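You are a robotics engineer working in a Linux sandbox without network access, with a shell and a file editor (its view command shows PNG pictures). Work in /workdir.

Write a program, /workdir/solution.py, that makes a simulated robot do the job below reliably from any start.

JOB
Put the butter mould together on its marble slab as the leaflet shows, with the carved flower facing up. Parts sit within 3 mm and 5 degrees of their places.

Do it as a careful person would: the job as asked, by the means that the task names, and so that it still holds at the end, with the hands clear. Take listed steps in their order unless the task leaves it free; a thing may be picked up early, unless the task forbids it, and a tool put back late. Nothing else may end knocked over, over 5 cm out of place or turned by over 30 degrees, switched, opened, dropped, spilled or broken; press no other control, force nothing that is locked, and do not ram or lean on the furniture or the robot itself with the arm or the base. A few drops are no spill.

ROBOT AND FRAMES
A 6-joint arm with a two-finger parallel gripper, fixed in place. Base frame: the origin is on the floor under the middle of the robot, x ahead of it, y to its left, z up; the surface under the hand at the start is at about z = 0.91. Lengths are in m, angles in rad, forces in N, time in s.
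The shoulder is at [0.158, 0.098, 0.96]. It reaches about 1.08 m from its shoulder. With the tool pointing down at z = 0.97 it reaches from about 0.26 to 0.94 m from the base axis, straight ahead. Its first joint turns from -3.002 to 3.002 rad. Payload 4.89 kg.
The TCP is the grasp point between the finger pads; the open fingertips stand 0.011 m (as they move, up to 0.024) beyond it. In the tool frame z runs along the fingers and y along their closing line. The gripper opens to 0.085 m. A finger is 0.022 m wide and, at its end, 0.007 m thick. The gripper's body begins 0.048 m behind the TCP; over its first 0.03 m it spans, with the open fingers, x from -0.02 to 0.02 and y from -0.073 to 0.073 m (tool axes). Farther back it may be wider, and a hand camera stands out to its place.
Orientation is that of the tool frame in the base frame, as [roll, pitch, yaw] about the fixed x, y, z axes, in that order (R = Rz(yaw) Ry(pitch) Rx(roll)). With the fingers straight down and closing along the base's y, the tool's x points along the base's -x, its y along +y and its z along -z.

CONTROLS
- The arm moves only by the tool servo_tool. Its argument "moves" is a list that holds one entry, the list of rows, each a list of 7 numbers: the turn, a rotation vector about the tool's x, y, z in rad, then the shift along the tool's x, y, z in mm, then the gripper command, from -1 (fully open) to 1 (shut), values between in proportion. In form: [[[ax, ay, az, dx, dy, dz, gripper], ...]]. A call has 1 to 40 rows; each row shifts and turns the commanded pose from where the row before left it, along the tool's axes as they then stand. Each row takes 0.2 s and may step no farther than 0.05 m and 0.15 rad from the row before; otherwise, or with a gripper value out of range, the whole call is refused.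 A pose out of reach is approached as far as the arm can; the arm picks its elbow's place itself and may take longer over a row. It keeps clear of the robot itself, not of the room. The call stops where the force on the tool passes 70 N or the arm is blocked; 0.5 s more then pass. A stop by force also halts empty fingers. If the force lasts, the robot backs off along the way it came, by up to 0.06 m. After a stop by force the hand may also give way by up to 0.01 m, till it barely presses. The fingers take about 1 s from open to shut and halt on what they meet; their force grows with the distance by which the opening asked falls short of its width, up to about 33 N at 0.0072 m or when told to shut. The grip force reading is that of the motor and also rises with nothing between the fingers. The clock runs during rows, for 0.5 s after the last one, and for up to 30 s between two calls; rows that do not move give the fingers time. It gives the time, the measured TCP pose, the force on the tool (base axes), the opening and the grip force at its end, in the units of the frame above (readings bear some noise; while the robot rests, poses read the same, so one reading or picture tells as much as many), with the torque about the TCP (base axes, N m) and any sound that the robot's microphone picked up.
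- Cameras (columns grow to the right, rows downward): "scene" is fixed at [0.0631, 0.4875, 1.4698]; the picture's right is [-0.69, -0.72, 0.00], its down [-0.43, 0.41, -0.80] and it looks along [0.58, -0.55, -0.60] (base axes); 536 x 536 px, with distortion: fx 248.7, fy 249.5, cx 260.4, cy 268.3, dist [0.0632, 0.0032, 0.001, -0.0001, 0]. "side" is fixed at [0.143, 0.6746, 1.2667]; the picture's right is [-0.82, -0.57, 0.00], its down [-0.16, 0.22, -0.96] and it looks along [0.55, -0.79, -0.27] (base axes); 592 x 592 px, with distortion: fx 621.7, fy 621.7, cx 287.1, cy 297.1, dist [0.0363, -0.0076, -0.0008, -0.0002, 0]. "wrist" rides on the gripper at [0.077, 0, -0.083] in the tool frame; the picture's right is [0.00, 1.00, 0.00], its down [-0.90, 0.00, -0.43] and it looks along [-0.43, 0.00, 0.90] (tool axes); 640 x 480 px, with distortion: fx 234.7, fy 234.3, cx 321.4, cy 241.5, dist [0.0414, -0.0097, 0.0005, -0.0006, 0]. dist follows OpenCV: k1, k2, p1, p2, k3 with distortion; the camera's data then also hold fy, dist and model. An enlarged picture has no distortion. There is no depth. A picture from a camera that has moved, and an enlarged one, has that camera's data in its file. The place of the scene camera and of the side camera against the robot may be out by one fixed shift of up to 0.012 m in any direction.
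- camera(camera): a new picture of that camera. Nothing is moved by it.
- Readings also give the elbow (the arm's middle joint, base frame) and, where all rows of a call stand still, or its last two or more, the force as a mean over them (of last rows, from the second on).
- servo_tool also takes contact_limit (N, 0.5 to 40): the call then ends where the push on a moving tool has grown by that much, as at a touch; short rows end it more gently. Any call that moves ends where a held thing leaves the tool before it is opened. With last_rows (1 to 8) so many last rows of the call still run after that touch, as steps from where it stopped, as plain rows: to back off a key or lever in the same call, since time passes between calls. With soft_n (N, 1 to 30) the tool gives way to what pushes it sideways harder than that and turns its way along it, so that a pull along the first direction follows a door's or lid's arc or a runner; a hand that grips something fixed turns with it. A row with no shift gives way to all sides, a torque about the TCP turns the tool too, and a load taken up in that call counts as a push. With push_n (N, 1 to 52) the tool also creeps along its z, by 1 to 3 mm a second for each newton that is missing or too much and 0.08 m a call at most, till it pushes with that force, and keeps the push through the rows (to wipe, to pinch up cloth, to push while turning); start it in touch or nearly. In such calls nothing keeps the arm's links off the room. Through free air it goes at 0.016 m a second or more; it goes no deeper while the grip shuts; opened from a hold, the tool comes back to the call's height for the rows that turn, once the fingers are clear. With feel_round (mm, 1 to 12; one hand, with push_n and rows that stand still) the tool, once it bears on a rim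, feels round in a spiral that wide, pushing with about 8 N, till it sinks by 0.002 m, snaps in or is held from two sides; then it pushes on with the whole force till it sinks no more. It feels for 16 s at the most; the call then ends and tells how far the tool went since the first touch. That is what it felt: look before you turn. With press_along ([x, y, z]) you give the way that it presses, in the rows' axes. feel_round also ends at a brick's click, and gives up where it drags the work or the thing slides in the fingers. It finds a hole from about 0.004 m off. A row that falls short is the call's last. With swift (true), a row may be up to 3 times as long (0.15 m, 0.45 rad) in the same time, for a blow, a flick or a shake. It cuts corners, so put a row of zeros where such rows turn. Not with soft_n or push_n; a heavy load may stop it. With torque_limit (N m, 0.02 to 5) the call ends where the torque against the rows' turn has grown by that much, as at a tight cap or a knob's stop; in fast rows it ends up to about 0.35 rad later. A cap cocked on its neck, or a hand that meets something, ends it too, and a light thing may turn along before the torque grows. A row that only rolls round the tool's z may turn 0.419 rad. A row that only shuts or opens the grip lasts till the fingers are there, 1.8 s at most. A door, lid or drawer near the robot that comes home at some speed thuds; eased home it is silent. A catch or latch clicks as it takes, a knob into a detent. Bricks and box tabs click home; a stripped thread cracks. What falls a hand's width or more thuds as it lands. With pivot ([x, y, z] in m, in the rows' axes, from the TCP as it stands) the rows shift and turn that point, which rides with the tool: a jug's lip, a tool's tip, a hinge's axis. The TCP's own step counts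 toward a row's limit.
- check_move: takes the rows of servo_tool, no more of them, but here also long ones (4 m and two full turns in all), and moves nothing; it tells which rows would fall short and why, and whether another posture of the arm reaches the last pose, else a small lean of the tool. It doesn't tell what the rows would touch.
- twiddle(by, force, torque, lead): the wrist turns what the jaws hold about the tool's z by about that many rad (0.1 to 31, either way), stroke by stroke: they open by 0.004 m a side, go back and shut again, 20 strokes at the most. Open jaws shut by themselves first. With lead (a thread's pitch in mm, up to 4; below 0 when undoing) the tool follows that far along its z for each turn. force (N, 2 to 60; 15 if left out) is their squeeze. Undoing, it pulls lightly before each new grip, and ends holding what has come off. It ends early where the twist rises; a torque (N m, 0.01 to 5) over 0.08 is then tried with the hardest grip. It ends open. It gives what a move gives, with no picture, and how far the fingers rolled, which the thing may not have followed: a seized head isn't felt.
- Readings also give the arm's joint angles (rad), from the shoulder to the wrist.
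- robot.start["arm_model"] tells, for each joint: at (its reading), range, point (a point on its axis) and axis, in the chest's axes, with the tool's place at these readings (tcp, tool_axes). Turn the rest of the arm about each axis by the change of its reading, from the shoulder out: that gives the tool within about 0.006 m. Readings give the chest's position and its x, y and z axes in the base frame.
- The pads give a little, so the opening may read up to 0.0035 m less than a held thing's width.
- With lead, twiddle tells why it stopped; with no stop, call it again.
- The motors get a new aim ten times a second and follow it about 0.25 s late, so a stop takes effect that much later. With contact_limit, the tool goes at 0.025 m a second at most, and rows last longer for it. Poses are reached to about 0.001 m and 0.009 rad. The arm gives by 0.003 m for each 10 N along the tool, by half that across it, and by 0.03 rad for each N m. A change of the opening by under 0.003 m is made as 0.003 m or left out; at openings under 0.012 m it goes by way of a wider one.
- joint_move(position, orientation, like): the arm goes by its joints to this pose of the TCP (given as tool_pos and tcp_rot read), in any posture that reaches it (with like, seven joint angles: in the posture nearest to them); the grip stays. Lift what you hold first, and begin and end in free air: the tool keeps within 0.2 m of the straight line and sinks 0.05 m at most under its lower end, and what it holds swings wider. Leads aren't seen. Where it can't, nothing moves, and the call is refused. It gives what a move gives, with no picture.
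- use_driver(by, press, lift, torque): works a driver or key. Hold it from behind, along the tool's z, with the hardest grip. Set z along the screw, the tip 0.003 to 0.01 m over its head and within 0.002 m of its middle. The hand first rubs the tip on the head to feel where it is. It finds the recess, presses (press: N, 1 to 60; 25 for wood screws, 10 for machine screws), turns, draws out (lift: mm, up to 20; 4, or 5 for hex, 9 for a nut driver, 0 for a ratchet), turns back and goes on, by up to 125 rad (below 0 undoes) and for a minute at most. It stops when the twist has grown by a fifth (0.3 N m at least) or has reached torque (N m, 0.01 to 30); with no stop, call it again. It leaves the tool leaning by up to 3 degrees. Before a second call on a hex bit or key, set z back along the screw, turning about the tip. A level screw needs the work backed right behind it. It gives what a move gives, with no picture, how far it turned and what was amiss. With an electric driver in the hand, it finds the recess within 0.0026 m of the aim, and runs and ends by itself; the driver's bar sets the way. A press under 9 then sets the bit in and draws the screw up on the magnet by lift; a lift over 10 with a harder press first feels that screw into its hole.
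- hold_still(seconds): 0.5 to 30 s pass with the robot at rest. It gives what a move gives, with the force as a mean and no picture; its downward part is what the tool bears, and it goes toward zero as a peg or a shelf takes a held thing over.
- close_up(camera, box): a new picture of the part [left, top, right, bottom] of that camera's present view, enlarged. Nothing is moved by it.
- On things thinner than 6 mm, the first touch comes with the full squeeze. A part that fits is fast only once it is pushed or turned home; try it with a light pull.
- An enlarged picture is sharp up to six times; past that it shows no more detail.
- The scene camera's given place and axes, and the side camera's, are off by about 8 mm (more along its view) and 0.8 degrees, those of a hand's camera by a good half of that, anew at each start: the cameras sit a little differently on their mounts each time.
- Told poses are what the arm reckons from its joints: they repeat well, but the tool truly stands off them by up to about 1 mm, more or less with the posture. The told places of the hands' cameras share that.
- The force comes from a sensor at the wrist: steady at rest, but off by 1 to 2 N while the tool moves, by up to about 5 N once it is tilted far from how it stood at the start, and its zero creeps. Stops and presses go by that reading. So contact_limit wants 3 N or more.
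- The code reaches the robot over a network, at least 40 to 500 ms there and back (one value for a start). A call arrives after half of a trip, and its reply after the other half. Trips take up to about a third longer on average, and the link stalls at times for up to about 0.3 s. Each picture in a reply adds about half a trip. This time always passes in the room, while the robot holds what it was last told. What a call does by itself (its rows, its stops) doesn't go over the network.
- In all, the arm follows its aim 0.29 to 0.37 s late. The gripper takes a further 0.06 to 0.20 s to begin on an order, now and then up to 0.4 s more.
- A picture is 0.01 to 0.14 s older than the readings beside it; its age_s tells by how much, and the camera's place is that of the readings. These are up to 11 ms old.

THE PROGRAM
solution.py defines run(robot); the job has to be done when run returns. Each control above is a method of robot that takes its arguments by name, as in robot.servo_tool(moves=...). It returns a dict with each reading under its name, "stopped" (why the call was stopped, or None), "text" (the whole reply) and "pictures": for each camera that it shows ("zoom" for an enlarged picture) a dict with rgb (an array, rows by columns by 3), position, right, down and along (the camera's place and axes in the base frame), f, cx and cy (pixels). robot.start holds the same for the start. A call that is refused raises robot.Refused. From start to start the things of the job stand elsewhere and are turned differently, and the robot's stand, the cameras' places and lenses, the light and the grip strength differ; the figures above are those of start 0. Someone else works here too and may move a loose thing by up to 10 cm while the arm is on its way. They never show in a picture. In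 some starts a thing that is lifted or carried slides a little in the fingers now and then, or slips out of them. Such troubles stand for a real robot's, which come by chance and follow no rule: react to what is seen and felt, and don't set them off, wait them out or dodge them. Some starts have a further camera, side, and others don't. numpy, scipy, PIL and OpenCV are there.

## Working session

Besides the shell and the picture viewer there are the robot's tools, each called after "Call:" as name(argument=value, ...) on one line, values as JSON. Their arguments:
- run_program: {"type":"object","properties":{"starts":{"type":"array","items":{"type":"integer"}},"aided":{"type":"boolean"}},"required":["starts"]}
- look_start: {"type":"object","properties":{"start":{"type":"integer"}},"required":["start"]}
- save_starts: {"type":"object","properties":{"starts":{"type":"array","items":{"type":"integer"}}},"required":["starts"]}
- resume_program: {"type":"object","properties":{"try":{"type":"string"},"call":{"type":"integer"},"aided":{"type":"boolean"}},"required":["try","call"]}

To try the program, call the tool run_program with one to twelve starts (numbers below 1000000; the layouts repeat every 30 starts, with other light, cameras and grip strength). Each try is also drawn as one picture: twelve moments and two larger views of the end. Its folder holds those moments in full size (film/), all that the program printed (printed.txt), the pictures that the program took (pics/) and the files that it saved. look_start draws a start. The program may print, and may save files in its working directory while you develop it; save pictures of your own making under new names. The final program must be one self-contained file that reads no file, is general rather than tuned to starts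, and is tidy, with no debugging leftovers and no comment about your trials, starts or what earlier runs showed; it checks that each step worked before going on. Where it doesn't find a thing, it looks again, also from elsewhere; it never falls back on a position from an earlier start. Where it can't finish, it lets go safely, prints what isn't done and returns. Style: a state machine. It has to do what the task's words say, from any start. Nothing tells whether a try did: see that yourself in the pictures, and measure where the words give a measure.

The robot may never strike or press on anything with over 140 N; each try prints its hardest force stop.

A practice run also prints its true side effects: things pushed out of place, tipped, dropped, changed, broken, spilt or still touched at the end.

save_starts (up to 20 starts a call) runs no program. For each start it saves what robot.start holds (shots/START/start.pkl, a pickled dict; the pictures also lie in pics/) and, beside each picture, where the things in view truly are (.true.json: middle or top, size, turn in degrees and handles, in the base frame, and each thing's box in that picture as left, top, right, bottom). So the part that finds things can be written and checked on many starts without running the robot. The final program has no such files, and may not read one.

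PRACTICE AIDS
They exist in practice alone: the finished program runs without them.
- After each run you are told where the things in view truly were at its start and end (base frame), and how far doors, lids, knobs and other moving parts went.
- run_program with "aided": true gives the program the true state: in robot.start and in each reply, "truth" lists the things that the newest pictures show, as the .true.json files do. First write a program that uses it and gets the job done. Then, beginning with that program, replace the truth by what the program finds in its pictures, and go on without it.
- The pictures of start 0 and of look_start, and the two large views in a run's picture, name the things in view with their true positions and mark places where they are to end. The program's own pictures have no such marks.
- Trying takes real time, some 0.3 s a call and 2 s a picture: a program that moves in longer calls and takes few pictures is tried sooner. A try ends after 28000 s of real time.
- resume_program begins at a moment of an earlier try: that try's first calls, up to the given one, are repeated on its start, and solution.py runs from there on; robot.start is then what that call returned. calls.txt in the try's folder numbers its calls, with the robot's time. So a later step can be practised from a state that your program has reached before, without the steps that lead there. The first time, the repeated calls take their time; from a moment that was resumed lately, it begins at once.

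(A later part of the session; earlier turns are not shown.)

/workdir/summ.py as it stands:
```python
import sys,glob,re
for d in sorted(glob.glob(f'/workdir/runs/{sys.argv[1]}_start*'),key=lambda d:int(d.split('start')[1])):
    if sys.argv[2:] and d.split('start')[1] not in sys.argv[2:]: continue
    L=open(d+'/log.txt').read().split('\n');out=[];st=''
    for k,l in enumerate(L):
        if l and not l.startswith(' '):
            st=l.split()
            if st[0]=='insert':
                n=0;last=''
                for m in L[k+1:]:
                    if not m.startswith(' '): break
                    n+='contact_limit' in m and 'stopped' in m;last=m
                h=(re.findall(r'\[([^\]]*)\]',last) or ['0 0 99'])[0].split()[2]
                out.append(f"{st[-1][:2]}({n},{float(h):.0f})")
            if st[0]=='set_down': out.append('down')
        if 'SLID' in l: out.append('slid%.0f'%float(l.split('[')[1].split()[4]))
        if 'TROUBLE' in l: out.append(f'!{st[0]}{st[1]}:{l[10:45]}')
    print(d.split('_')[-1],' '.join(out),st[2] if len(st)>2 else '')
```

Call:
run_program(starts=[21,20,22,23,24,25,26,27])

```text
start 21: the program ran to its end; ended at 568 s after 221 calls; force stops 0; side effects: none; picture: runs/019_start21/film.png
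truly, at the start (base frame, m): marble slab middle [0.556, -0.329, 0.928], turned -81.0 degrees; long mould wall middle [0.72, 0.027, 0.943], turned -67.0 degrees; short mould wall middle [0.855, 0.01, 0.953], turned -90.0 degrees; long mould wall middle [0.893, -0.16, 0.953], turned 90.0 degrees; short mould wall middle [0.855, -0.05, 0.953], turned -90.0 degrees; carved flower block middle [0.574, 0.272, 0.929], turned -94.0 degrees; mould collar middle [0.552, 0.007, 0.926], turned -138.0 degrees; butter presser middle [0.656, 0.266, 0.962], turned -94.0 degrees
truly, at the end (base frame, m): marble slab middle [0.556, -0.329, 0.928], turned -81.0 degrees; long mould wall middle [0.59, -0.324, 0.959], turned 99.0 degrees; short mould wall middle [0.565, -0.384, 0.959], turned -81.0 degrees; long mould wall middle [0.521, -0.335, 0.959], turned -81.0 degrees; short mould wall middle [0.547, -0.275, 0.959], turned 99.0 degrees; carved flower block middle [0.556, -0.329, 0.947], turned -81.0 degrees; mould collar middle [0.556, -0.33, 0.984], turned -81.0 degrees; butter presser middle [0.556, -0.33, 0.998], turned -81.0 degrees; bread bin lid middle [0.86, -0.41, 1.119], turned 90.0 degrees; bread bin middle [0.86, -0.41, 1.002], turned 90.0 degrees; yellow cone middle [0.753, -0.611, 0.945], turned -90.0 degrees; dog treat middle [0.691, -0.641, 0.928], turned -90.0 degrees; dog treat middle [0.587, -0.641, 0.928], turned -90.0 degrees; dog treat middle [0.691, -0.695, 0.928], turned -90.0 degrees; dog treat board middle [0.705, -0.695, 0.915], turned -90.0 degrees; dog treat middle [0.587, -0.695, 0.928], turned -90.0 degrees
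truly, parts that move: spice carousel turntable turns from 0 (shut) to 360 (open) degrees: 0 at the start, 0 to 0 on the way, 0 at the end; toaster cancel button slides from 0 (shut) to 2 (open) mm: -0 at the start, -0 to -0 on the way, -0 at the end; toaster lever slides from 0 (shut) to 76 (open) mm: -0 at the start, -0 to -0 on the way, -0 at the end
troubles 0 cpu 47

start 20: the program ran to its end; ended at 555 s after 214 calls; force stops 0; side effects: none; picture: runs/019_start20/film.png
truly, at the start (base frame, m): marble slab middle [0.63, -0.229, 0.928], turned -172.0 degrees; long mould wall middle [0.654, -0.067, 0.943], turned -11.0 degrees; short mould wall middle [0.896, 0.093, 0.953], turned -87.0 degrees; long mould wall middle [0.822, 0.265, 0.943], turned -88.0 degrees; short mould wall middle [0.899, 0.033, 0.953], turned -87.0 degrees; carved flower block middle [0.659, 0.375, 0.929], turned -99.0 degrees; mould collar middle [0.574, 0.142, 0.924], turned -148.0 degrees; butter presser middle [0.74, 0.363, 0.962], turned -99.0 degrees
truly, at the end (base frame, m): marble slab middle [0.63, -0.229, 0.928], turned -172.0 degrees; long mould wall middle [0.635, -0.263, 0.959], turned 7.0 degrees; short mould wall middle [0.685, -0.221, 0.959], turned -172.0 degrees; long mould wall middle [0.626, -0.194, 0.959], turned -172.0 degrees; short mould wall middle [0.576, -0.235, 0.959], turned -172.0 degrees; carved flower block middle [0.631, -0.229, 0.947], turned -173.0 degrees; mould collar middle [0.63, -0.228, 0.984], turned 7.0 degrees; butter presser middle [0.631, -0.229, 0.998], turned -172.0 degrees; dog treat middle [0.637, -0.541, 0.928], turned -90.0 degrees; dog treat middle [0.689, -0.514, 0.928], turned -90.0 degrees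; bread bin lid middle [0.91, -0.31, 1.119], turned 90.0 degrees; dog treat middle [0.689, -0.568, 0.928], turned -90.0 degrees; dog treat middle [0.637, -0.595, 0.928], turned -90.0 degrees; dog treat middle [0.741, -0.541, 0.928], turned -90.0 degrees; yellow cone middle [0.803, -0.511, 0.945], turned -90.0 degrees; dog treat middle [0.741, -0.595, 0.928], turned -90.0 degrees
truly, parts that move: spice carousel turntable turns from 0 (shut) to 360 (open) degrees: 0 at the start, 0 to 0 on the way, 0 at the end
troubles 0 cpu 50

start 22: the program ran to its end; ended at 816 s after 322 calls; force stops 0; side effects: none; picture: runs/019_start22/film.png
truly, at the start (base frame, m): marble slab middle [0.409, -0.065, 0.928], turned 25.0 degrees; long mould wall middle [0.652, -0.002, 0.943], turned -75.0 degrees; short mould wall middle [0.805, 0.11, 0.953], turned -90.0 degrees; long mould wall middle [0.79, 0.009, 0.953], turned -1.0 degrees; short mould wall middle [0.805, 0.05, 0.953], turned -90.0 degrees; carved flower block middle [0.479, 0.35, 0.929], turned -83.0 degrees; mould collar middle [0.411, 0.174, 0.924], turned 31.0 degrees; butter presser middle [0.56, 0.36, 0.962], turned -83.0 degrees; butter print board middle [0.531, 0.258, 0.915], turned -83.0 degrees
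truly, at the end (base frame, m): marble slab middle [0.409, -0.065, 0.928], turned 25.0 degrees; long mould wall middle [0.394, -0.034, 0.959], turned -155.0 degrees; short mould wall middle [0.359, -0.088, 0.959], turned -155.0 degrees; long mould wall middle [0.423, -0.097, 0.959], turned 25.0 degrees; short mould wall middle [0.459, -0.042, 0.959], turned 25.0 degrees; carved flower block middle [0.409, -0.065, 0.947], turned -155.0 degrees; mould collar middle [0.41, -0.065, 0.984], turned 25.0 degrees; butter presser middle [0.41, -0.065, 0.998], turned -155.0 degrees
truly, parts that move: spice carousel turntable turns from 0 (shut) to 360 (open) degrees: 0 at the start, 0 to 0 on the way, 0 at the end; toaster lever slides from 0 (shut) to 76 (open) mm: -0 at the start, -0 to -0 on the way, -0 at the end
carry: the part has slipped out of the fingers
take: the part is no longer where it was seen
inspect: the arm was stopped on its way
inspect: the arm was stopped on its way
troubles 4 cpu 111

start 23: the program ran to its end; ended at 685 s after 282 calls; force stops 0; side effects: none; picture: runs/019_start23/film.png
truly, at the start (base frame, m): marble slab middle [0.655, -0.334, 0.928], turned 97.0 degrees; long mould wall middle [0.615, -0.156, 0.943], turned -164.0 degrees; short mould wall middle [0.933, -0.035, 0.953], turned -85.0 degrees; long mould wall middle [0.798, 0.019, 0.943], turned -92.0 degrees; short mould wall middle [0.938, -0.095, 0.953], turned -85.0 degrees; carved flower block middle [0.642, 0.209, 0.929], turned -100.0 degrees; mould collar middle [0.523, 0.012, 0.924], turned -5.0 degrees; butter presser middle [0.723, 0.194, 0.962], turned -100.0 degrees
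truly, at the end (base frame, m): marble slab middle [0.655, -0.334, 0.928], turned 97.0 degrees; long mould wall middle [0.621, -0.337, 0.959], turned -83.0 degrees; short mould wall middle [0.662, -0.388, 0.959], turned -84.0 degrees; long mould wall middle [0.69, -0.33, 0.959], turned 97.0 degrees; short mould wall middle [0.648, -0.279, 0.959], turned 96.0 degrees; carved flower block middle [0.655, -0.333, 0.947], turned -84.0 degrees; mould collar middle [0.655, -0.334, 0.984], turned -83.0 degrees; butter presser middle [0.655, -0.334, 0.998], turned -83.0 degrees; dog treat middle [0.687, -0.691, 0.928], turned -90.0 degrees; dog treat middle [0.739, -0.664, 0.928], turned -90.0 degrees
truly, parts that move: spice carousel turntable turns from 0 (shut) to 360 (open) degrees: 0 at the start, 0 to 0 on the way, 0 at the end
take: the part has slipped out of the fingers
take: the part has slipped out of the fingers
troubles 2 cpu 67

start 24: the program ran to its end; ended at 586 s after 249 calls; force stops 0; side effects: none; picture: runs/019_start24/film.png
truly, at the start (base frame, m): marble slab middle [0.611, -0.342, 0.928], turned -115.0 degrees; long mould wall middle [0.789, -0.224, 0.943], turned -100.0 degrees; short mould wall middle [0.905, -0.09, 0.953], turned -90.0 degrees; long mould wall middle [0.943, -0.26, 0.953], turned 90.0 degrees; short mould wall middle [0.905, -0.15, 0.953], turned -90.0 degrees; carved flower block middle [0.646, 0.183, 0.929], turned -106.0 degrees; mould collar middle [0.59, -0.046, 0.925], turned -70.0 degrees; butter presser middle [0.725, 0.161, 0.962], turned -106.0 degrees
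truly, at the end (base frame, m): marble slab middle [0.611, -0.342, 0.928], turned -115.0 degrees; long mould wall middle [0.579, -0.327, 0.959], turned -115.0 degrees; short mould wall middle [0.588, -0.392, 0.959], turned -115.0 degrees; long mould wall middle [0.642, -0.357, 0.959], turned 65.0 degrees; short mould wall middle [0.635, -0.293, 0.959], turned 65.0 degrees; carved flower block middle [0.611, -0.342, 0.947], turned -115.0 degrees; mould collar middle [0.611, -0.341, 0.984], turned -115.0 degrees; butter presser middle [0.611, -0.342, 0.998], turned -115.0 degrees
truly, parts that move: spice carousel turntable turns from 0 (shut) to 360 (open) degrees: 0 at the start, 0 to 0 on the way, 0 at the end; toaster cancel button slides from 0 (shut) to 2 (open) mm: -0 at the start, -0 to -0 on the way, -0 at the end; toaster lever slides from 0 (shut) to 76 (open) mm: -0 at the start, -0 to -0 on the way, -0 at the end
troubles 0 cpu 70

start 25: the program ran to its end; ended at 804 s after 288 calls; force stops 0; side effects: none; picture: runs/019_start25/film.png
truly, at the start (base frame, m): marble slab middle [0.592, -0.4, 0.928], turned -107.0 degrees; long mould wall middle [0.869, -0.212, 0.953], turned -90.0 degrees; short mould wall middle [0.908, -0.043, 0.953], turned -90.0 degrees; long mould wall middle [0.811, -0.233, 0.943], turned -98.0 degrees; short mould wall middle [0.907, -0.103, 0.953], turned -90.0 degrees; carved flower block middle [0.649, 0.217, 0.929], turned -86.0 degrees; mould collar middle [0.613, -0.059, 0.924], turned 32.0 degrees; butter presser middle [0.731, 0.223, 0.962], turned -86.0 degrees; butter print board middle [0.697, 0.123, 0.915], turned -86.0 degrees
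truly, at the end (base frame, m): marble slab middle [0.592, -0.4, 0.928], turned -107.0 degrees; long mould wall middle [0.626, -0.41, 0.959], turned 73.0 degrees; short mould wall middle [0.577, -0.453, 0.959], turned -106.0 degrees; long mould wall middle [0.559, -0.39, 0.959], turned -107.0 degrees; short mould wall middle [0.609, -0.347, 0.959], turned 73.0 degrees; carved flower block middle [0.593, -0.4, 0.947], turned -107.0 degrees; mould collar middle [0.592, -0.4, 0.984], turned -106.0 degrees; butter presser middle [0.592, -0.4, 0.998], turned -107.0 degrees; dog treat middle [0.637, -0.691, 0.928], turned -90.0 degrees; dog treat middle [0.689, -0.664, 0.928], turned -90.0 degrees; dog treat middle [0.637, -0.745, 0.928], turned -90.0 degrees
truly, parts that move: spice carousel turntable turns from 0 (shut) to 360 (open) degrees: 0 at the start, 0 to 0 on the way, 0 at the end; toaster cancel button slides from 0 (shut) to 2 (open) mm: -0 at the start, -0 to -0 on the way, -0 at the end
take: the part has slipped out of the fingers
take: the part has slipped out of the fingers
troubles 2 cpu 71

start 26: the program ran to its end; ended at 576 s after 237 calls; force stops 0; side effects: none; picture: runs/019_start26/film.png
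truly, at the start (base frame, m): marble slab middle [0.59, -0.223, 0.928], turned -120.0 degrees; long mould wall middle [0.75, -0.019, 0.943], turned 6.0 degrees; short mould wall middle [0.905, 0.06, 0.953], turned -90.0 degrees; long mould wall middle [0.943, -0.11, 0.953], turned 90.0 degrees; short mould wall middle [0.905, 0.0, 0.953], turned -90.0 degrees; carved flower block middle [0.634, 0.308, 0.929], turned -105.0 degrees; mould collar middle [0.525, 0.033, 0.923], turned -29.0 degrees; butter presser middle [0.713, 0.287, 0.962], turned -105.0 degrees
truly, at the end (base frame, m): marble slab middle [0.59, -0.223, 0.928], turned -120.0 degrees; long mould wall middle [0.56, -0.206, 0.959], turned -120.0 degrees; short mould wall middle [0.563, -0.27, 0.959], turned -120.0 degrees; long mould wall middle [0.62, -0.24, 0.959], turned 60.0 degrees; short mould wall middle [0.617, -0.176, 0.959], turned -120.0 degrees; carved flower block middle [0.59, -0.224, 0.947], turned -120.0 degrees; mould collar middle [0.59, -0.223, 0.984], turned -120.0 degrees; butter presser middle [0.59, -0.222, 0.998], turned -120.0 degrees; bread bin lid middle [0.91, -0.36, 1.119], turned 90.0 degrees; bread bin middle [0.91, -0.36, 1.002], turned 90.0 degrees; dog treat middle [0.689, -0.564, 0.928], turned -90.0 degrees; yellow cone middle [0.803, -0.561, 0.945], turned -90.0 degrees; dog treat middle [0.637, -0.591, 0.928], turned -90.0 degrees; dog treat middle [0.741, -0.591, 0.928], turned -90.0 degrees; dog treat middle [0.689, -0.618, 0.928], turned -90.0 degrees; dog treat middle [0.637, -0.645, 0.928], turned -90.0 degrees
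truly, parts that move: spice carousel turntable turns from 0 (shut) to 360 (open) degrees: 0 at the start, 0 to 0 on the way, 0 at the end
troubles 0 cpu 70

start 27: the program ran to its end; ended at 506 s after 219 calls; force stops 0; side effects: none; picture: runs/019_start27/film.png
truly, at the start (base frame, m): marble slab middle [0.524, -0.263, 0.928], turned 139.0 degrees; long mould wall middle [0.749, 0.012, 0.943], turned -83.0 degrees; short mould wall middle [0.855, 0.01, 0.953], turned -90.0 degrees; long mould wall middle [0.719, -0.208, 0.943], turned 148.0 degrees; short mould wall middle [0.855, -0.05, 0.953], turned -90.0 degrees; carved flower block middle [0.538, 0.236, 0.929], turned -74.0 degrees; mould collar middle [0.61, -0.042, 0.925], turned 47.0 degrees; butter presser middle [0.616, 0.259, 0.962], turned -74.0 degrees; dog treat middle [0.587, -0.641, 0.928], turned -90.0 degrees; dog treat middle [0.639, -0.614, 0.928], turned -90.0 degrees
truly, at the end (base frame, m): marble slab middle [0.524, -0.263, 0.928], turned 139.0 degrees; long mould wall middle [0.501, -0.289, 0.959], turned -41.0 degrees; short mould wall middle [0.565, -0.3, 0.959], turned -41.0 degrees; long mould wall middle [0.547, -0.237, 0.959], turned 139.0 degrees; short mould wall middle [0.482, -0.228, 0.959], turned 139.0 degrees; carved flower block middle [0.524, -0.264, 0.947], turned -41.0 degrees; mould collar middle [0.524, -0.264, 0.984], turned 139.0 degrees; butter presser middle [0.525, -0.263, 0.998], turned -41.0 degrees; bread bin lid middle [0.86, -0.41, 1.119], turned 90.0 degrees; bread bin middle [0.86, -0.41, 1.002], turned 90.0 degrees; butter wall board middle [0.855, -0.1, 0.921], turned -90.0 degrees
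truly, parts that move: spice carousel turntable turns from 0 (shut) to 360 (open) degrees: 0 at the start, 0 to 0 on the way, 0 at the end; toaster lever slides from 0 (shut) to 76 (open) mm: -0 at the start, -0 to -0 on the way, -0 at the end
troubles 0 cpu 44
```

```bash
cd /workdir; python3 summ.py 019 | fold -w 220; grep -B7 -A5 "arm was stopped" runs/019_start22/log.txt | cut -c1-260; grep -n -i "stopped\|blocked" runs/019_start22/calls.txt | grep -v "changed by" | cut -c1-300 | head
```

```text
start20 BL(1,1) LO(1,-0) LO(1,0) SH(0,-0) SH(0,0) CO(0,12) PR(1,0) t551
start21 slid-16 BL(1,1) slid6 LO(1,2) LO(1,0) SH(1,1) SH(1,0) CO(0,13) PR(0,1) t566
start22 BL(1,1) LO(1,0) !carry#91:the part has slipped out of the fin LO(1,0) SH(1,-0) SH(1,0) !take#196:the part is no longer where it was  !inspect#218:the arm was stopped on its way !inspect#241:the arm was stopped on
 its way CO(0,11) PR(0,-0) t813
start23 BL(1,1) LO(1,0) !take#83:the part has slipped out of the fin LO(1,1) SH(1,0) SH(3,3) CO(0,12) !take#228:the part has slipped out of the fin PR(0,0) t682
start24 BL(0,0) LO(1,-0) down LO(4,42) LO(1,0) SH(1,0) SH(1,0) CO(0,13) PR(1,-0) t584
start25 slid-3 BL(1,1) LO(3,0) LO(2,0) !take#118:the part has slipped out of the fin slid-2 SH(1,3) !take#178:the part has slipped out of the fin SH(1,-1) CO(0,12) PR(1,0) t800
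start26 BL(1,1) LO(1,0) down LO(2,1) SH(0,-1) SH(1,-0) CO(0,13) PR(1,0) t574
start27 BL(0,1) LO(2,0) LO(1,1) SH(1,0) SH(0,-0) CO(0,11) PR(1,-0) t504
  TROUBLE the part is no longer where it was seen
recover #200 t508 COLLAR
    #201 t509 3   F [ 0.  -0.2  1.5] M [ 0.01 -0.06  0.01] w28.0 
survey #201 t509 COLLAR
   found [('SLAB', [410.0, -65.0, 928.0], [0.0, 0.0, 1.0]), ('COLLAR', [338.0, 217.0, 918.0], [0.0, 0.0, 1.0]), ('PRESSER', [561.0, 360.0, 962.0], [0.0, 0.0, 1.0])]
choose #218 t547 
inspect #218 t547 COLLAR
  TROUBLE the arm was stopped on its way
recover #222 t575 COLLAR
    #223 t576 3   F [-0.5 -0.6 -0.2] M [ 0.11 -0.11 -0.02] w85.3 
survey #223 t576 COLLAR
   found [('SLAB', [410.0, -65.0, 928.0], [0.0, 0.0, 1.0]), ('COLLAR', [338.0, 217.0, 918.0], [0.0, 0.0, 1.0]), ('PRESSER', [561.0, 360.0, 962.0], [0.0, 0.0, 1.0])]
choose #241 t610 
inspect #241 t610 COLLAR
  TROUBLE the arm was stopped on its way
recover #245 t639 COLLAR
    #246 t640 3   F [-0.5 -0.3 -0.4] M [ 0.04 -0.09 -0.01] w85.3 
survey #246 t640 COLLAR
   found [('SLAB', [410.0, -65.0, 928.0], [0.0, 0.0, 1.0]), ('COLLAR', [338.0, 216.0, 918.0], [0.0, 0.0, 1.0]), ('PRESSER', [561.0, 360.0, 962.0], [0.0, 0.0, 1.0])]
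choose #264 t676 
```

```bash
cd /workdir && ls && wc -l src/*.py && cat mk.sh && ls runs | tail -20
```

```text
dev.py
ed.py
mk.sh
mont.py
pics
rd.py
runs
s6.pkl
s6.py
s6b.py
sets.py
sets2.py
shots
solution.py
src
src_old1
src_old2
src_old3
start0
summ.py
t1.py
t10.py
t11.py
t12.py
t12b.py
t13.py
t14.py
t15.py
t16.py
t17.py
t18.py
t19.py
t2.py
t20.py
t21.py
t22.py
t23.py
t24.py
t25.py
t26.py
t27.py
t28.py
t29.py
t3.py
t4.py
t5.py
t6.py
t7.py
t8.py
t9.py
t_c.py
t_f.py
t_g.py
t_plan.py
t_s.py
t_t.py
t_why.py
tools_list.py
v
   61 src/a_base.py
   78 src/b_shapes.py
  129 src/c_arm.py
  223 src/d_vision.py
  249 src/e_find.py
  223 src/f_plan.py
  427 src/g_job.py
   98 src/vis0.py
   78 src/x_debug.py
   28 src/x_inspect.py
   10 src/x_probe.py
   27 src/x_survey.py
   38 src/xlib.py
 1669 total
#!/bin/bash
cd /workdir; cat src/[a-g]_*.py $@ > solution.py; python3 -c "import ast;ast.parse(open('/workdir/solution.py').read())" && wc -l solution.py
017_start3
017_start6
017_start8
017_start9
018_start13
018_start15
018_start16
018_start17
018_start18
018_start19
018_start21
018_start6
019_start20
019_start21
019_start22
019_start23
019_start24
019_start25
019_start26
019_start27
```

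```bash
cd /workdir && cat src/g_job.py
```

```text
# ---------------------------------------------------------------- the job

FLAT = [2 * MM, 2 * MM, 0.5 * MM, 0.003, 0.003, 0.02]  # how far the slab may be off where it was last seen
HOVER = 12 * MM  # how far over the other parts a part is lined up


class Eye:
    """Takes pictures with the hand camera."""

    LEVEL = COUNTER + 0.3

    def __init__(self, arm, planner):
        self.arm, self.planner = arm, planner
        told = inv(arm.pose) @ camera_pose(arm.robot.start["pictures"]["wrist"])
        along = told[:3, 2] * (1 - Y) / norm(told[:3, 2] * (1 - Y))
        self.mount = Mount(pose(told[:3, 3] * (1 - Y), np.transpose([Y, np.cross(along, Y), along])))
        self.lens = self.view(arm.robot.start["pictures"]["wrist"])

    def view(self, picture, width=None):
        return View(picture, self.mount, self.arm.width if width is None else width)

    def picture(self):
        return self.arm.robot.camera(camera="wrist")["pictures"]["wrist"]

    def pixels(self, tool, points):
        return self.lens.pixels(apply(inv(tool @ self.mount.told @ self.mount.error), points))

    def close_up(self, points, border=16):
        """An enlarged view that takes in some points."""
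        pixels, size = self.pixels(self.arm.pose, points), np.array(self.lens.rgb.shape[1::-1])
        low, high = np.clip([pixels.min(0) - border, pixels.max(0) + border], 0, size)
        extent = size * np.clip(((high - low) / size).max(), 1 / 6, 0.9)
        low = np.clip((low + high - extent) / 2, 0, size - extent)
        box = [int(value) for value in (*low, *(low + extent))]
        return self.view(self.arm.robot.close_up(camera="wrist", box=box)["pictures"]["zoom"])

    def vantage(self, point, offset):
        """A tool pose, above everything, from which the camera sees a point from about a given side."""
        options = []
        for nearer, yaw, lean in itertools.product((0, 0.04, 0.08, 0.13, 0.2), range(-165, 180, 30), (0, 20)):
            eye = point + offset - nearer * outward(point - HANDY)
            tool = leaning(eye, yaw, lean)
            tool[:3, 3] = np.r_[(eye - tool[:3, :3] @ self.mount.told[:3, 3])[:2], self.LEVEL]
            column, row = (self.pixels(tool, point) - self.lens.centre) / self.lens.focal
            if abs(column) < 0.55 and -0.6 < row < -0.02:
                sight = np.linspace(point, apply(tool, self.mount.told[:3, 3]), 12)[2:]
                hidden = self.planner.ground.distance(sight).min() < 0.01
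                options.append((25 * nearer + lean / 30 + 4 * hidden + 0.6 * apart(self.arm.aim, tool)[1], tool))
        for _, tool in sorted(options, key=lambda option: option[0]):
            if self.planner.reach(tool) is not None:
                return tool
        raise Trouble("a part is too far away to look at")


class Job:
    """The state machine: each state is a method that returns the next state, or None at the end."""

    # Tool x, y, yaw and lean for the pictures that map the counter.
    SURVEY = [(0.72, -0.2, 90, 0), (0.5, -0.3, 0, 0), (0.5, 0, 0, 0), (0.5, 0.28, 0, 0), (0.78, -0.02, 0, 0),
              (0.74, 0.2, -90, 0), (0.88, 0.05, -130, 20), (0.87, -0.17, -170, 20)]
    # Tool yaw and pitch for the pictures of the slab that calibrate the camera.
    SIGHTS = [(-100, 15), (0, 25), (0, 0), (100, 15)]
    # Sideways steps (mm, along and across a part) that are tried when it stands on a rim.
    NUDGES = [(0, 0), (0, 0.9), (0, -0.9), (1, 0), (-1, 0), (1, 0.9), (-1, -0.9), (-1, 0.9), (1, -0.9),
              (0, 1.8), (0, -1.8), (2, 0), (-2, 0), (2, 1), (-2, -1), (-2, 1), (2, -1)]
    ROUNDS = [3, 9, len(NUDGES)]  # how many of them are tried after each lining up
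    MOST_TROUBLES, MOST_STEPS, MOST_MOVES = 14, 220, 4

    def __init__(self, robot):
        self.arm = Arm(robot)
        self.planner = Planner(self.arm)
        self.eye = Eye(self.arm, self.planner)
        self.slab, self.parts = None, []
        self.part = self.place = self.grip = None  # what is being worked on
        self.held = None  # the part's pose in the tool frame, while the fingers hold it
        self.goal = None  # where it is to go: in the slab's frame if it has a place, else in the base frame
        self.seat = None  # the same in the frame of the arm's readings
        self.awkward = None  # where a part stood for which there was no grip
        self.troubles = self.surveys = self.rounds = 0

    def run(self):
        state = self.survey
        for step in itertools.count():
            try:
                state = self.let_go if step == self.MOST_STEPS else state
                state = state()
                if state is None:
                    break
            except (Trouble, self.arm.robot.Refused) as trouble:
                print(f"{state.__name__}: {trouble}")
                self.troubles += 1
                self.arm.aim = self.arm.pose
                if state in (self.let_go, self.finish):
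                    break
                state = self.recover if self.troubles < self.MOST_TROUBLES else self.let_go
        for place in self.open_places():
            print(f"Not done: the {place.name} is not in its place.")

    # ---- helpers

    def open_places(self):
        return [place for place in PLACES if not any(part.place is place for part in self.parts)]

    def travel(self, goal):
        load = self.part if self.held is not None else None
        arrived = self.arm.swing(self.planner.way(goal, load, self.held), 0.03 if load else 0.04)
        if load:
            self.feel_hold()
        if not arrived:
            self.planner.avoid.append(goal)
            raise Trouble("the arm was stopped on its way")

    def lift(self):
        low, top = self.planner.lifts(self.arm.aim)
        self.arm.slide(low, 0.007)
        self.arm.slide(top, 0.015)

    def rise(self):
        """Goes up to the level for looking, and nearer to the base where the arm needs that."""
        for level in (min(self.arm.pose[2, 3] + 0.07, Eye.LEVEL), Eye.LEVEL):
            goals = [shift((level - self.arm.aim[2, 3]) * Z - pull * outward(self.arm.aim[:3, 3])) @ self.arm.aim
                     for pull in np.arange(0, 0.2, 0.02)]
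            self.arm.slide(next((goal for goal in goals if self.planner.reach(goal) is not None), goals[0]), 0.04)

    def feel_hold(self):
        self.part.pose = self.arm.pose @ self.held
        if self.arm.width < 5 * MM:
            self.held = None
            raise Trouble("the part has slipped out of the fingers")

    def look_at_hold(self):
        """Measures how the part sits between the fingers."""
        shape, pads = self.part.shape, (fingertip(self.grip.width) - 5 * MM) * Z
        points = apply(self.held, shape.skin)
        view = self.eye.close_up(apply(self.arm.pose, points[points[:, 0] > -15 * MM]), 24)
        held, frame = settle(view, shape, self.held, pads), view.tool @ shift(pads)
        spins = (0, 4, -4, 9, -9, 15, -15) if shape is PRESSER else (0,)  # a round knob can also spin
        spread = [MM, 0.5 * MM, 0.5 * MM, 0.006, 0.006, 0.03 if shape is PRESSER else 0.006]
        fits = [fit(shape, view.tool @ held @ turn(spin * DEG * Z), [view], spread, 2.4 * MM, frame=view.tool)
                for spin in spins]
        if max(f.share for f in fits) < (0.5 if shape is PRESSER else 0.7):
            for roll, pitch in itertools.product((0, 8, -8, 16, -16), (0, 7, -7)):
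                guess = view.tool @ about(pads, (roll * X + pitch * Y) * DEG) @ held
                fits.append(fit(shape, guess, [view], [3 * MM, MM, 3 * MM, 0.1, 0.1, 0.03], 6 * MM, frame=frame))
        seen = max(fits, key=lambda f: f.share)
        if seen.share < 0.4:
            raise Trouble("the part has shifted too far in the fingers")
        self.part.pose, self.held = seen.pose, inv(view.tool) @ seen.pose

    def height(self):
        """How far the held part stands over its seat."""
        return apply(self.arm.pose @ self.held, self.part.shape.middle)[2] - apply(self.seat, self.part.shape.middle)[2]

    def views_of(self, thing, across):
        """Close views of a thing from two opposite sides."""
        views = []
        for side in sorted((across, -across), key=lambda side: (thing.middle - self.arm.aim[:3, 3]) @ side):
            self.travel(self.eye.vantage(thing.middle, 0.11 * side))
            views.append(self.eye.close_up(np.vstack([apply(T, shape.skin) for shape, T in (thing, self.part)])))
        return views

    def move_slab(self, T):
        for part in self.parts:
            if part.place:
                part.pose = T @ inv(self.slab.pose) @ part.pose
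        self.slab.pose = T

    def look_at_slab(self, views, reach=3 * MM):
        seen = fit(SLAB, self.slab.pose, views, FLAT, reach, self.parts)
        if seen.share < 0.5:
            raise Trouble("the slab is no longer where it was seen")
        self.move_slab(seen.pose)

    def seats(self):
        """The open places of the part's kind, each with the ways round in which the part fills it."""
        turns = [np.eye(4)] if self.part.shape is LONG_WALL else [np.eye(4), HALF_TURN]
        return [(place, place.pose @ T) for place in self.open_places() if place.shape is self.part.shape for T in turns]

    def calibrate(self, views):
        """Looks at the slab from several sides, to learn how the camera truly sits and where the slab lies."""
        for slab in search(SLAB, views, 1, []):
            views = []
            for yaw, pitch in self.SIGHTS:
                tools = [shift(slab[:3, 3]) @ turn(yaw * DEG * Z) @ DOWN @ turn(tilt * DEG * Y)
                         @ shift(-apply(self.eye.mount.told, 0.28 * Z)) for tilt in (pitch, 25, 35, 15, 0)]
                tool = next((tool for tool in tools if self.planner.reach(tool) is not None), None)
                if tool is not None and self.arm.swing([tool]):
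                    views.append(self.eye.close_up(apply(slab, SLAB.skin), 30))
            if len(views) > 2:
                slab, misfit = calibrate(self.eye.mount, slab, views)
                if misfit < 1.5 * MM:
                    return slab
        raise Trouble("the slab is not seen clearly")

    # ---- states

    def survey(self):
        """Maps the counter and finds the slab and the loose parts; each time from somewhat other places."""
        self.rise()
        self.arm.opening = 0.085
        inward, twist = 0.05 * (self.surveys % 4), (0, 25, -25)[self.surveys % 3]
        self.surveys += 1
        pictures = []
        for x, y, yaw, lean in self.SURVEY:
            stop = leaning([x + inward * (HANDY[0] - x), y + inward * (HANDY[1] - y), Eye.LEVEL + 0.01], yaw + twist, lean)
            if self.planner.reach(stop) is not None and self.arm.swing([stop]):
                pictures.append(self.eye.picture())
        if self.slab is None:
            self.eye.mount.balance([self.eye.view(picture) for picture in pictures])
            views = [self.eye.view(picture) for picture in pictures]
            self.arm.kinematics.spare_shoulder(counter_is_near(views))
            self.slab = Part(SLAB, self.calibrate(views))
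        views = [self.eye.view(picture) for picture in pictures]
        self.parts = [part for part in self.parts if part.place]
        if fit(SLAB, self.slab.pose, views, FLAT, 3 * MM, self.parts).share < 0.7:
            for T in search(SLAB, views, 1, []):
                self.move_slab(min(T, T @ HALF_TURN, key=lambda T: apart(T, self.slab.pose)[1]))
        leaflet = Part(LEAFLET, find_leaflet(views))
        for thorough, shape in itertools.product((False, True), (COLLAR, BLOCK, PRESSER, LONG_WALL, SHORT_WALL)):
            count = sum(place.shape is shape for place in PLACES) - sum(part.shape is shape for part in self.parts)
            if count:
                found = search(shape, views, count, [leaflet, self.slab, *self.parts], thorough)
                self.parts += [Part(shape, T) for T in found]
        self.planner.things = [self.slab, *self.parts]
        self.planner.ground = Ground(views, self.planner.things, leaflet.pose)
        return self.choose

    def choose(self):
        """Takes up the leaflet's next step, with the fitting part that is nearest to the slab."""
        if not self.open_places():
            return self.finish
        place = self.open_places()[0]
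        loose = [part for part in self.parts if part.shape is place.shape and not part.place]
        if not loose:
            raise Trouble(f"the {place.name} is not in sight")
        self.part = min(loose, key=lambda part: norm(part.middle - self.slab.middle)
                        + (self.awkward is not None and norm(part.middle - self.awkward) < 0.02))
        return self.inspect

    def inspect(self):
        """Looks at the part from both sides, to tell exactly how it stands."""
        part = self.part
        views = self.views_of(part, outward(part.pose[:3, 2 if part.up[1] else 1]))
        seen = identify(part.shape, part.pose, views, self.planner.others(part), 7 * MM)
        if seen.share < 0.5:
            raise Trouble("the part is no longer where it was seen")
        part.pose = seen.pose
        flipped = part.pose @ about(part.shape.middle, np.pi * Y)
        if part.shape is BLOCK and flower_sign(flipped, views) > flower_sign(part.pose, views):
            part.pose = flipped
        if part.shape in (SHORT_WALL, COLLAR) and part.up[2] < 0:
            part.pose = flipped
        for place, goal in self.seats():
            distance, angle = apart(self.slab.pose @ goal, part.pose)
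            if distance < 2.5 * MM and angle < 3 * DEG:
                part.place, part.pose = place, self.slab.pose @ goal
                return self.choose
        return self.plan

    def plan(self):
        """Chooses a grip, and where the part goes with it: into the mould, or first to a free spot."""
        part, planner = self.part, self.planner
        if part.up[2] == 1:
            seats = self.seats()
            goals = [self.slab.pose @ shift(place.drop * Z) @ goal for place, goal in seats]
            options = ((grip, goals) for grip in upright_grips(part.shape))
            choice = planner.choose(part, options, 0.05 if part.moves else 0.3)
            if choice:
                self.grip = choice[0]
                self.place, self.goal = next(seat for seat, goal in zip(seats, goals) if goal is choice[1])
                return self.take
        choice = planner.put_aside(part) if part.moves < self.MOST_MOVES else None
        if choice is None:
            self.awkward = part.middle
            planner.avoid.clear()
            raise Trouble("no grip leaves room for the hand")
        self.place, (self.grip, self.goal) = None, choice
        return self.take

    def take(self):
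        """Grips the part and lifts it, looking again on the way down to it."""
        arm, part, grip = self.arm, self.part, self.grip
        arm.opening = grip.opening
        self.travel(self.planner.lifts(part.pose @ grip.tool)[1])
        for height, step in ((0.025, 0.005), (0, 0.003)):
            view = self.eye.close_up(apply(part.pose, part.shape.skin))
            spread = [2 * MM, 2 * MM, 0.5 * MM, 0.006, 0.006, 0.03]
            seen = fit(part.shape, part.pose, [view], spread, 4 * MM, self.planner.others(part))
            if seen.share < 0.5:
                raise Trouble("the part is no longer where it was seen")
            part.pose = seen.pose
            goal = shift(height * Z) @ arm.pose @ inv(view.tool) @ part.pose @ grip.tool
            if not arm.slide(goal, step, contact_limit=5) and apart(arm.pose, goal)[0] > 3 * MM:
                self.planner.avoid.append(part.pose @ grip.tool)
                raise Trouble("the fingers met something on their way down")
        arm.set_fingers(0, 5)
        if abs(arm.width + MM - grip.width) > 3.5 * MM:
            self.planner.avoid.append(goal)
            raise Trouble("the fingers did not close on the part as planned")
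        self.held = from_six(to_six(inv(arm.pose) @ goal) * [1, 0, 1, 0, 1, 0]) @ inv(grip.tool)
        self.lift()
        self.feel_hold()
        return self.carry if self.place else self.set_down

    def carry(self):
        """Brings the part over its place."""
        self.travel(shift((self.place.entry + HOVER + 0.02) * Z) @ self.slab.pose @ self.goal @ inv(self.held))
        self.rounds = 0
        return self.line_up

    def line_up(self):
        """Lines the part up with its place, by sight."""
        arm, hover = self.arm, shift((self.place.entry + HOVER) * Z)
        for _ in range(5):
            self.look_at_hold()
            view = self.eye.close_up(apply(self.slab.pose, SLAB.skin))
            self.look_at_slab([view])
            self.seat = arm.pose @ inv(view.tool) @ self.slab.pose @ self.goal
            tool = shift(self.place.drop * Z) @ self.seat @ inv(self.held)
            if self.planner.tool_margin(tool, self.grip.width + RELEASE, self.part, care=0.6) < -0.25:
                raise Trouble("the part has slid so far that the hand would not clear the mould")
            distance, angle = apart(arm.pose @ self.held, hover @ self.seat)
            if distance < 1.5 * MM and angle < 0.7 * DEG:
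                break
            arm.slide(hover @ self.seat @ inv(self.held) @ inv(arm.pose) @ arm.aim, 0.008)
            self.feel_hold()
        return self.insert

    def insert(self):
        """Lowers the part by feel. On a rim it is tried a little to the side, and after that lined up anew."""
        arm, place = self.arm, self.place
        centre, lowest = arm.aim[:3, 3], self.height()
        nudges = allowed = self.NUDGES[:self.ROUNDS[self.rounds]]
        while True:
            depth = self.height() - (place.drop or -1.5 * MM)
            through = arm.slide(shift(-depth * Z) @ arm.aim, 0.0012, contact_limit=4)
            self.feel_hold()
            if through or self.height() < place.home:
                return self.release
            if self.height() < lowest - 4 * MM:
                centre, lowest, nudges = arm.aim[:3, 3], self.height(), allowed
            if not nudges:
                break
            raised = shift(3 * MM * Z) @ arm.aim
            aside = (centre - raised[:3, 3]) * (1 - Z) + self.seat[:3, :2] @ nudges[0] * MM
            arm.follow([raised, shift(aside) @ raised, shift(aside) @ raised])
            nudges = nudges[1:]
        self.rounds += 1
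        if self.rounds == len(self.ROUNDS):
            raise Trouble("the part does not go in")
        arm.slide(shift((place.entry + HOVER - self.height()) * Z) @ arm.aim, 0.004)
        self.feel_hold()
        return self.line_up

    def set_down(self):
        """Stands the part on a free spot of the counter."""
        arm = self.arm
        self.seat = self.goal
        self.travel(shift(0.04 * Z) @ self.seat @ inv(self.held))
        with contextlib.suppress(Trouble):
            self.look_at_hold()
        arm.slide(shift(0.015 * Z) @ self.seat @ inv(self.held) @ inv(arm.pose) @ arm.aim, 0.008)
        arm.slide(shift(-(self.height() + 6 * MM) * Z) @ arm.aim, 0.001, contact_limit=3)
        self.feel_hold()
        if self.height() > 12 * MM:
            self.planner.avoid.append(self.seat @ inv(self.held))
            raise Trouble("something lies on the free spot")
        self.place = None
        self.part.moves += 1
        return self.release

    def release(self):
        self.arm.set_fingers(self.grip.width + RELEASE, 4)
        self.held = None
        self.lift()
        return self.check if self.place else self.inspect

    def check(self):
        """Looks from two sides whether the part sits in its place."""
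        part = self.part
        part.pose = self.slab.pose @ self.goal
        views = self.views_of(self.slab, outward(part.pose[:3, 1]))
        self.look_at_slab(views)
        seat = self.slab.pose @ self.goal
        seen = fit(part.shape, seat, views, [3 * MM] * 3 + [0.03] * 3, 2.4 * MM, self.planner.others(part))
        part.pose = seen.pose
        distance, angle = apart(seat, seen.pose)
        if seen.share < 0.4 or distance > 2.8 * MM or angle > 3 * DEG:
            raise Trouble(f"the {self.place.name} does not sit in its place")
        part.place, part.pose = self.place, seat
        return self.choose

    def recover(self):
        """Backs away, puts down what the hand still holds, and looks at everything anew."""
        arm, part = self.arm, self.part
        if self.held is None or arm.width < 5 * MM:
            self.held = None
            arm.set_fingers(max(arm.width, self.grip.opening if self.grip else 0))
            return self.survey
        if arm.pose[2, 3] < Eye.LEVEL - 0.1:
            self.lift()
        self.feel_hold()
        grip = self.grip._replace(tool=inv(self.held))
        for goal in self.planner.resting_poses(part, part.up):
            if self.planner.grip_margin(part, grip, goal, grip.width + RELEASE, 0.3) > 0.3:
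                self.goal = goal
                return self.set_down
        return self.let_go

    def let_go(self):
        """Gives up: lowers what the hand still holds until it rests on something, and opens the fingers."""
        arm = self.arm
        if self.held is not None:
            arm.slide(shift((COUNTER - arm.aim[2, 3]) * Z) @ arm.aim, 0.003, contact_limit=4)
            self.held = None
        arm.set_fingers(min(arm.width + 12 * MM, 0.085))
        return self.finish

    def finish(self):
        """Takes the hand clear."""
        self.rise()


def run(robot):
    Job(robot).run()
```

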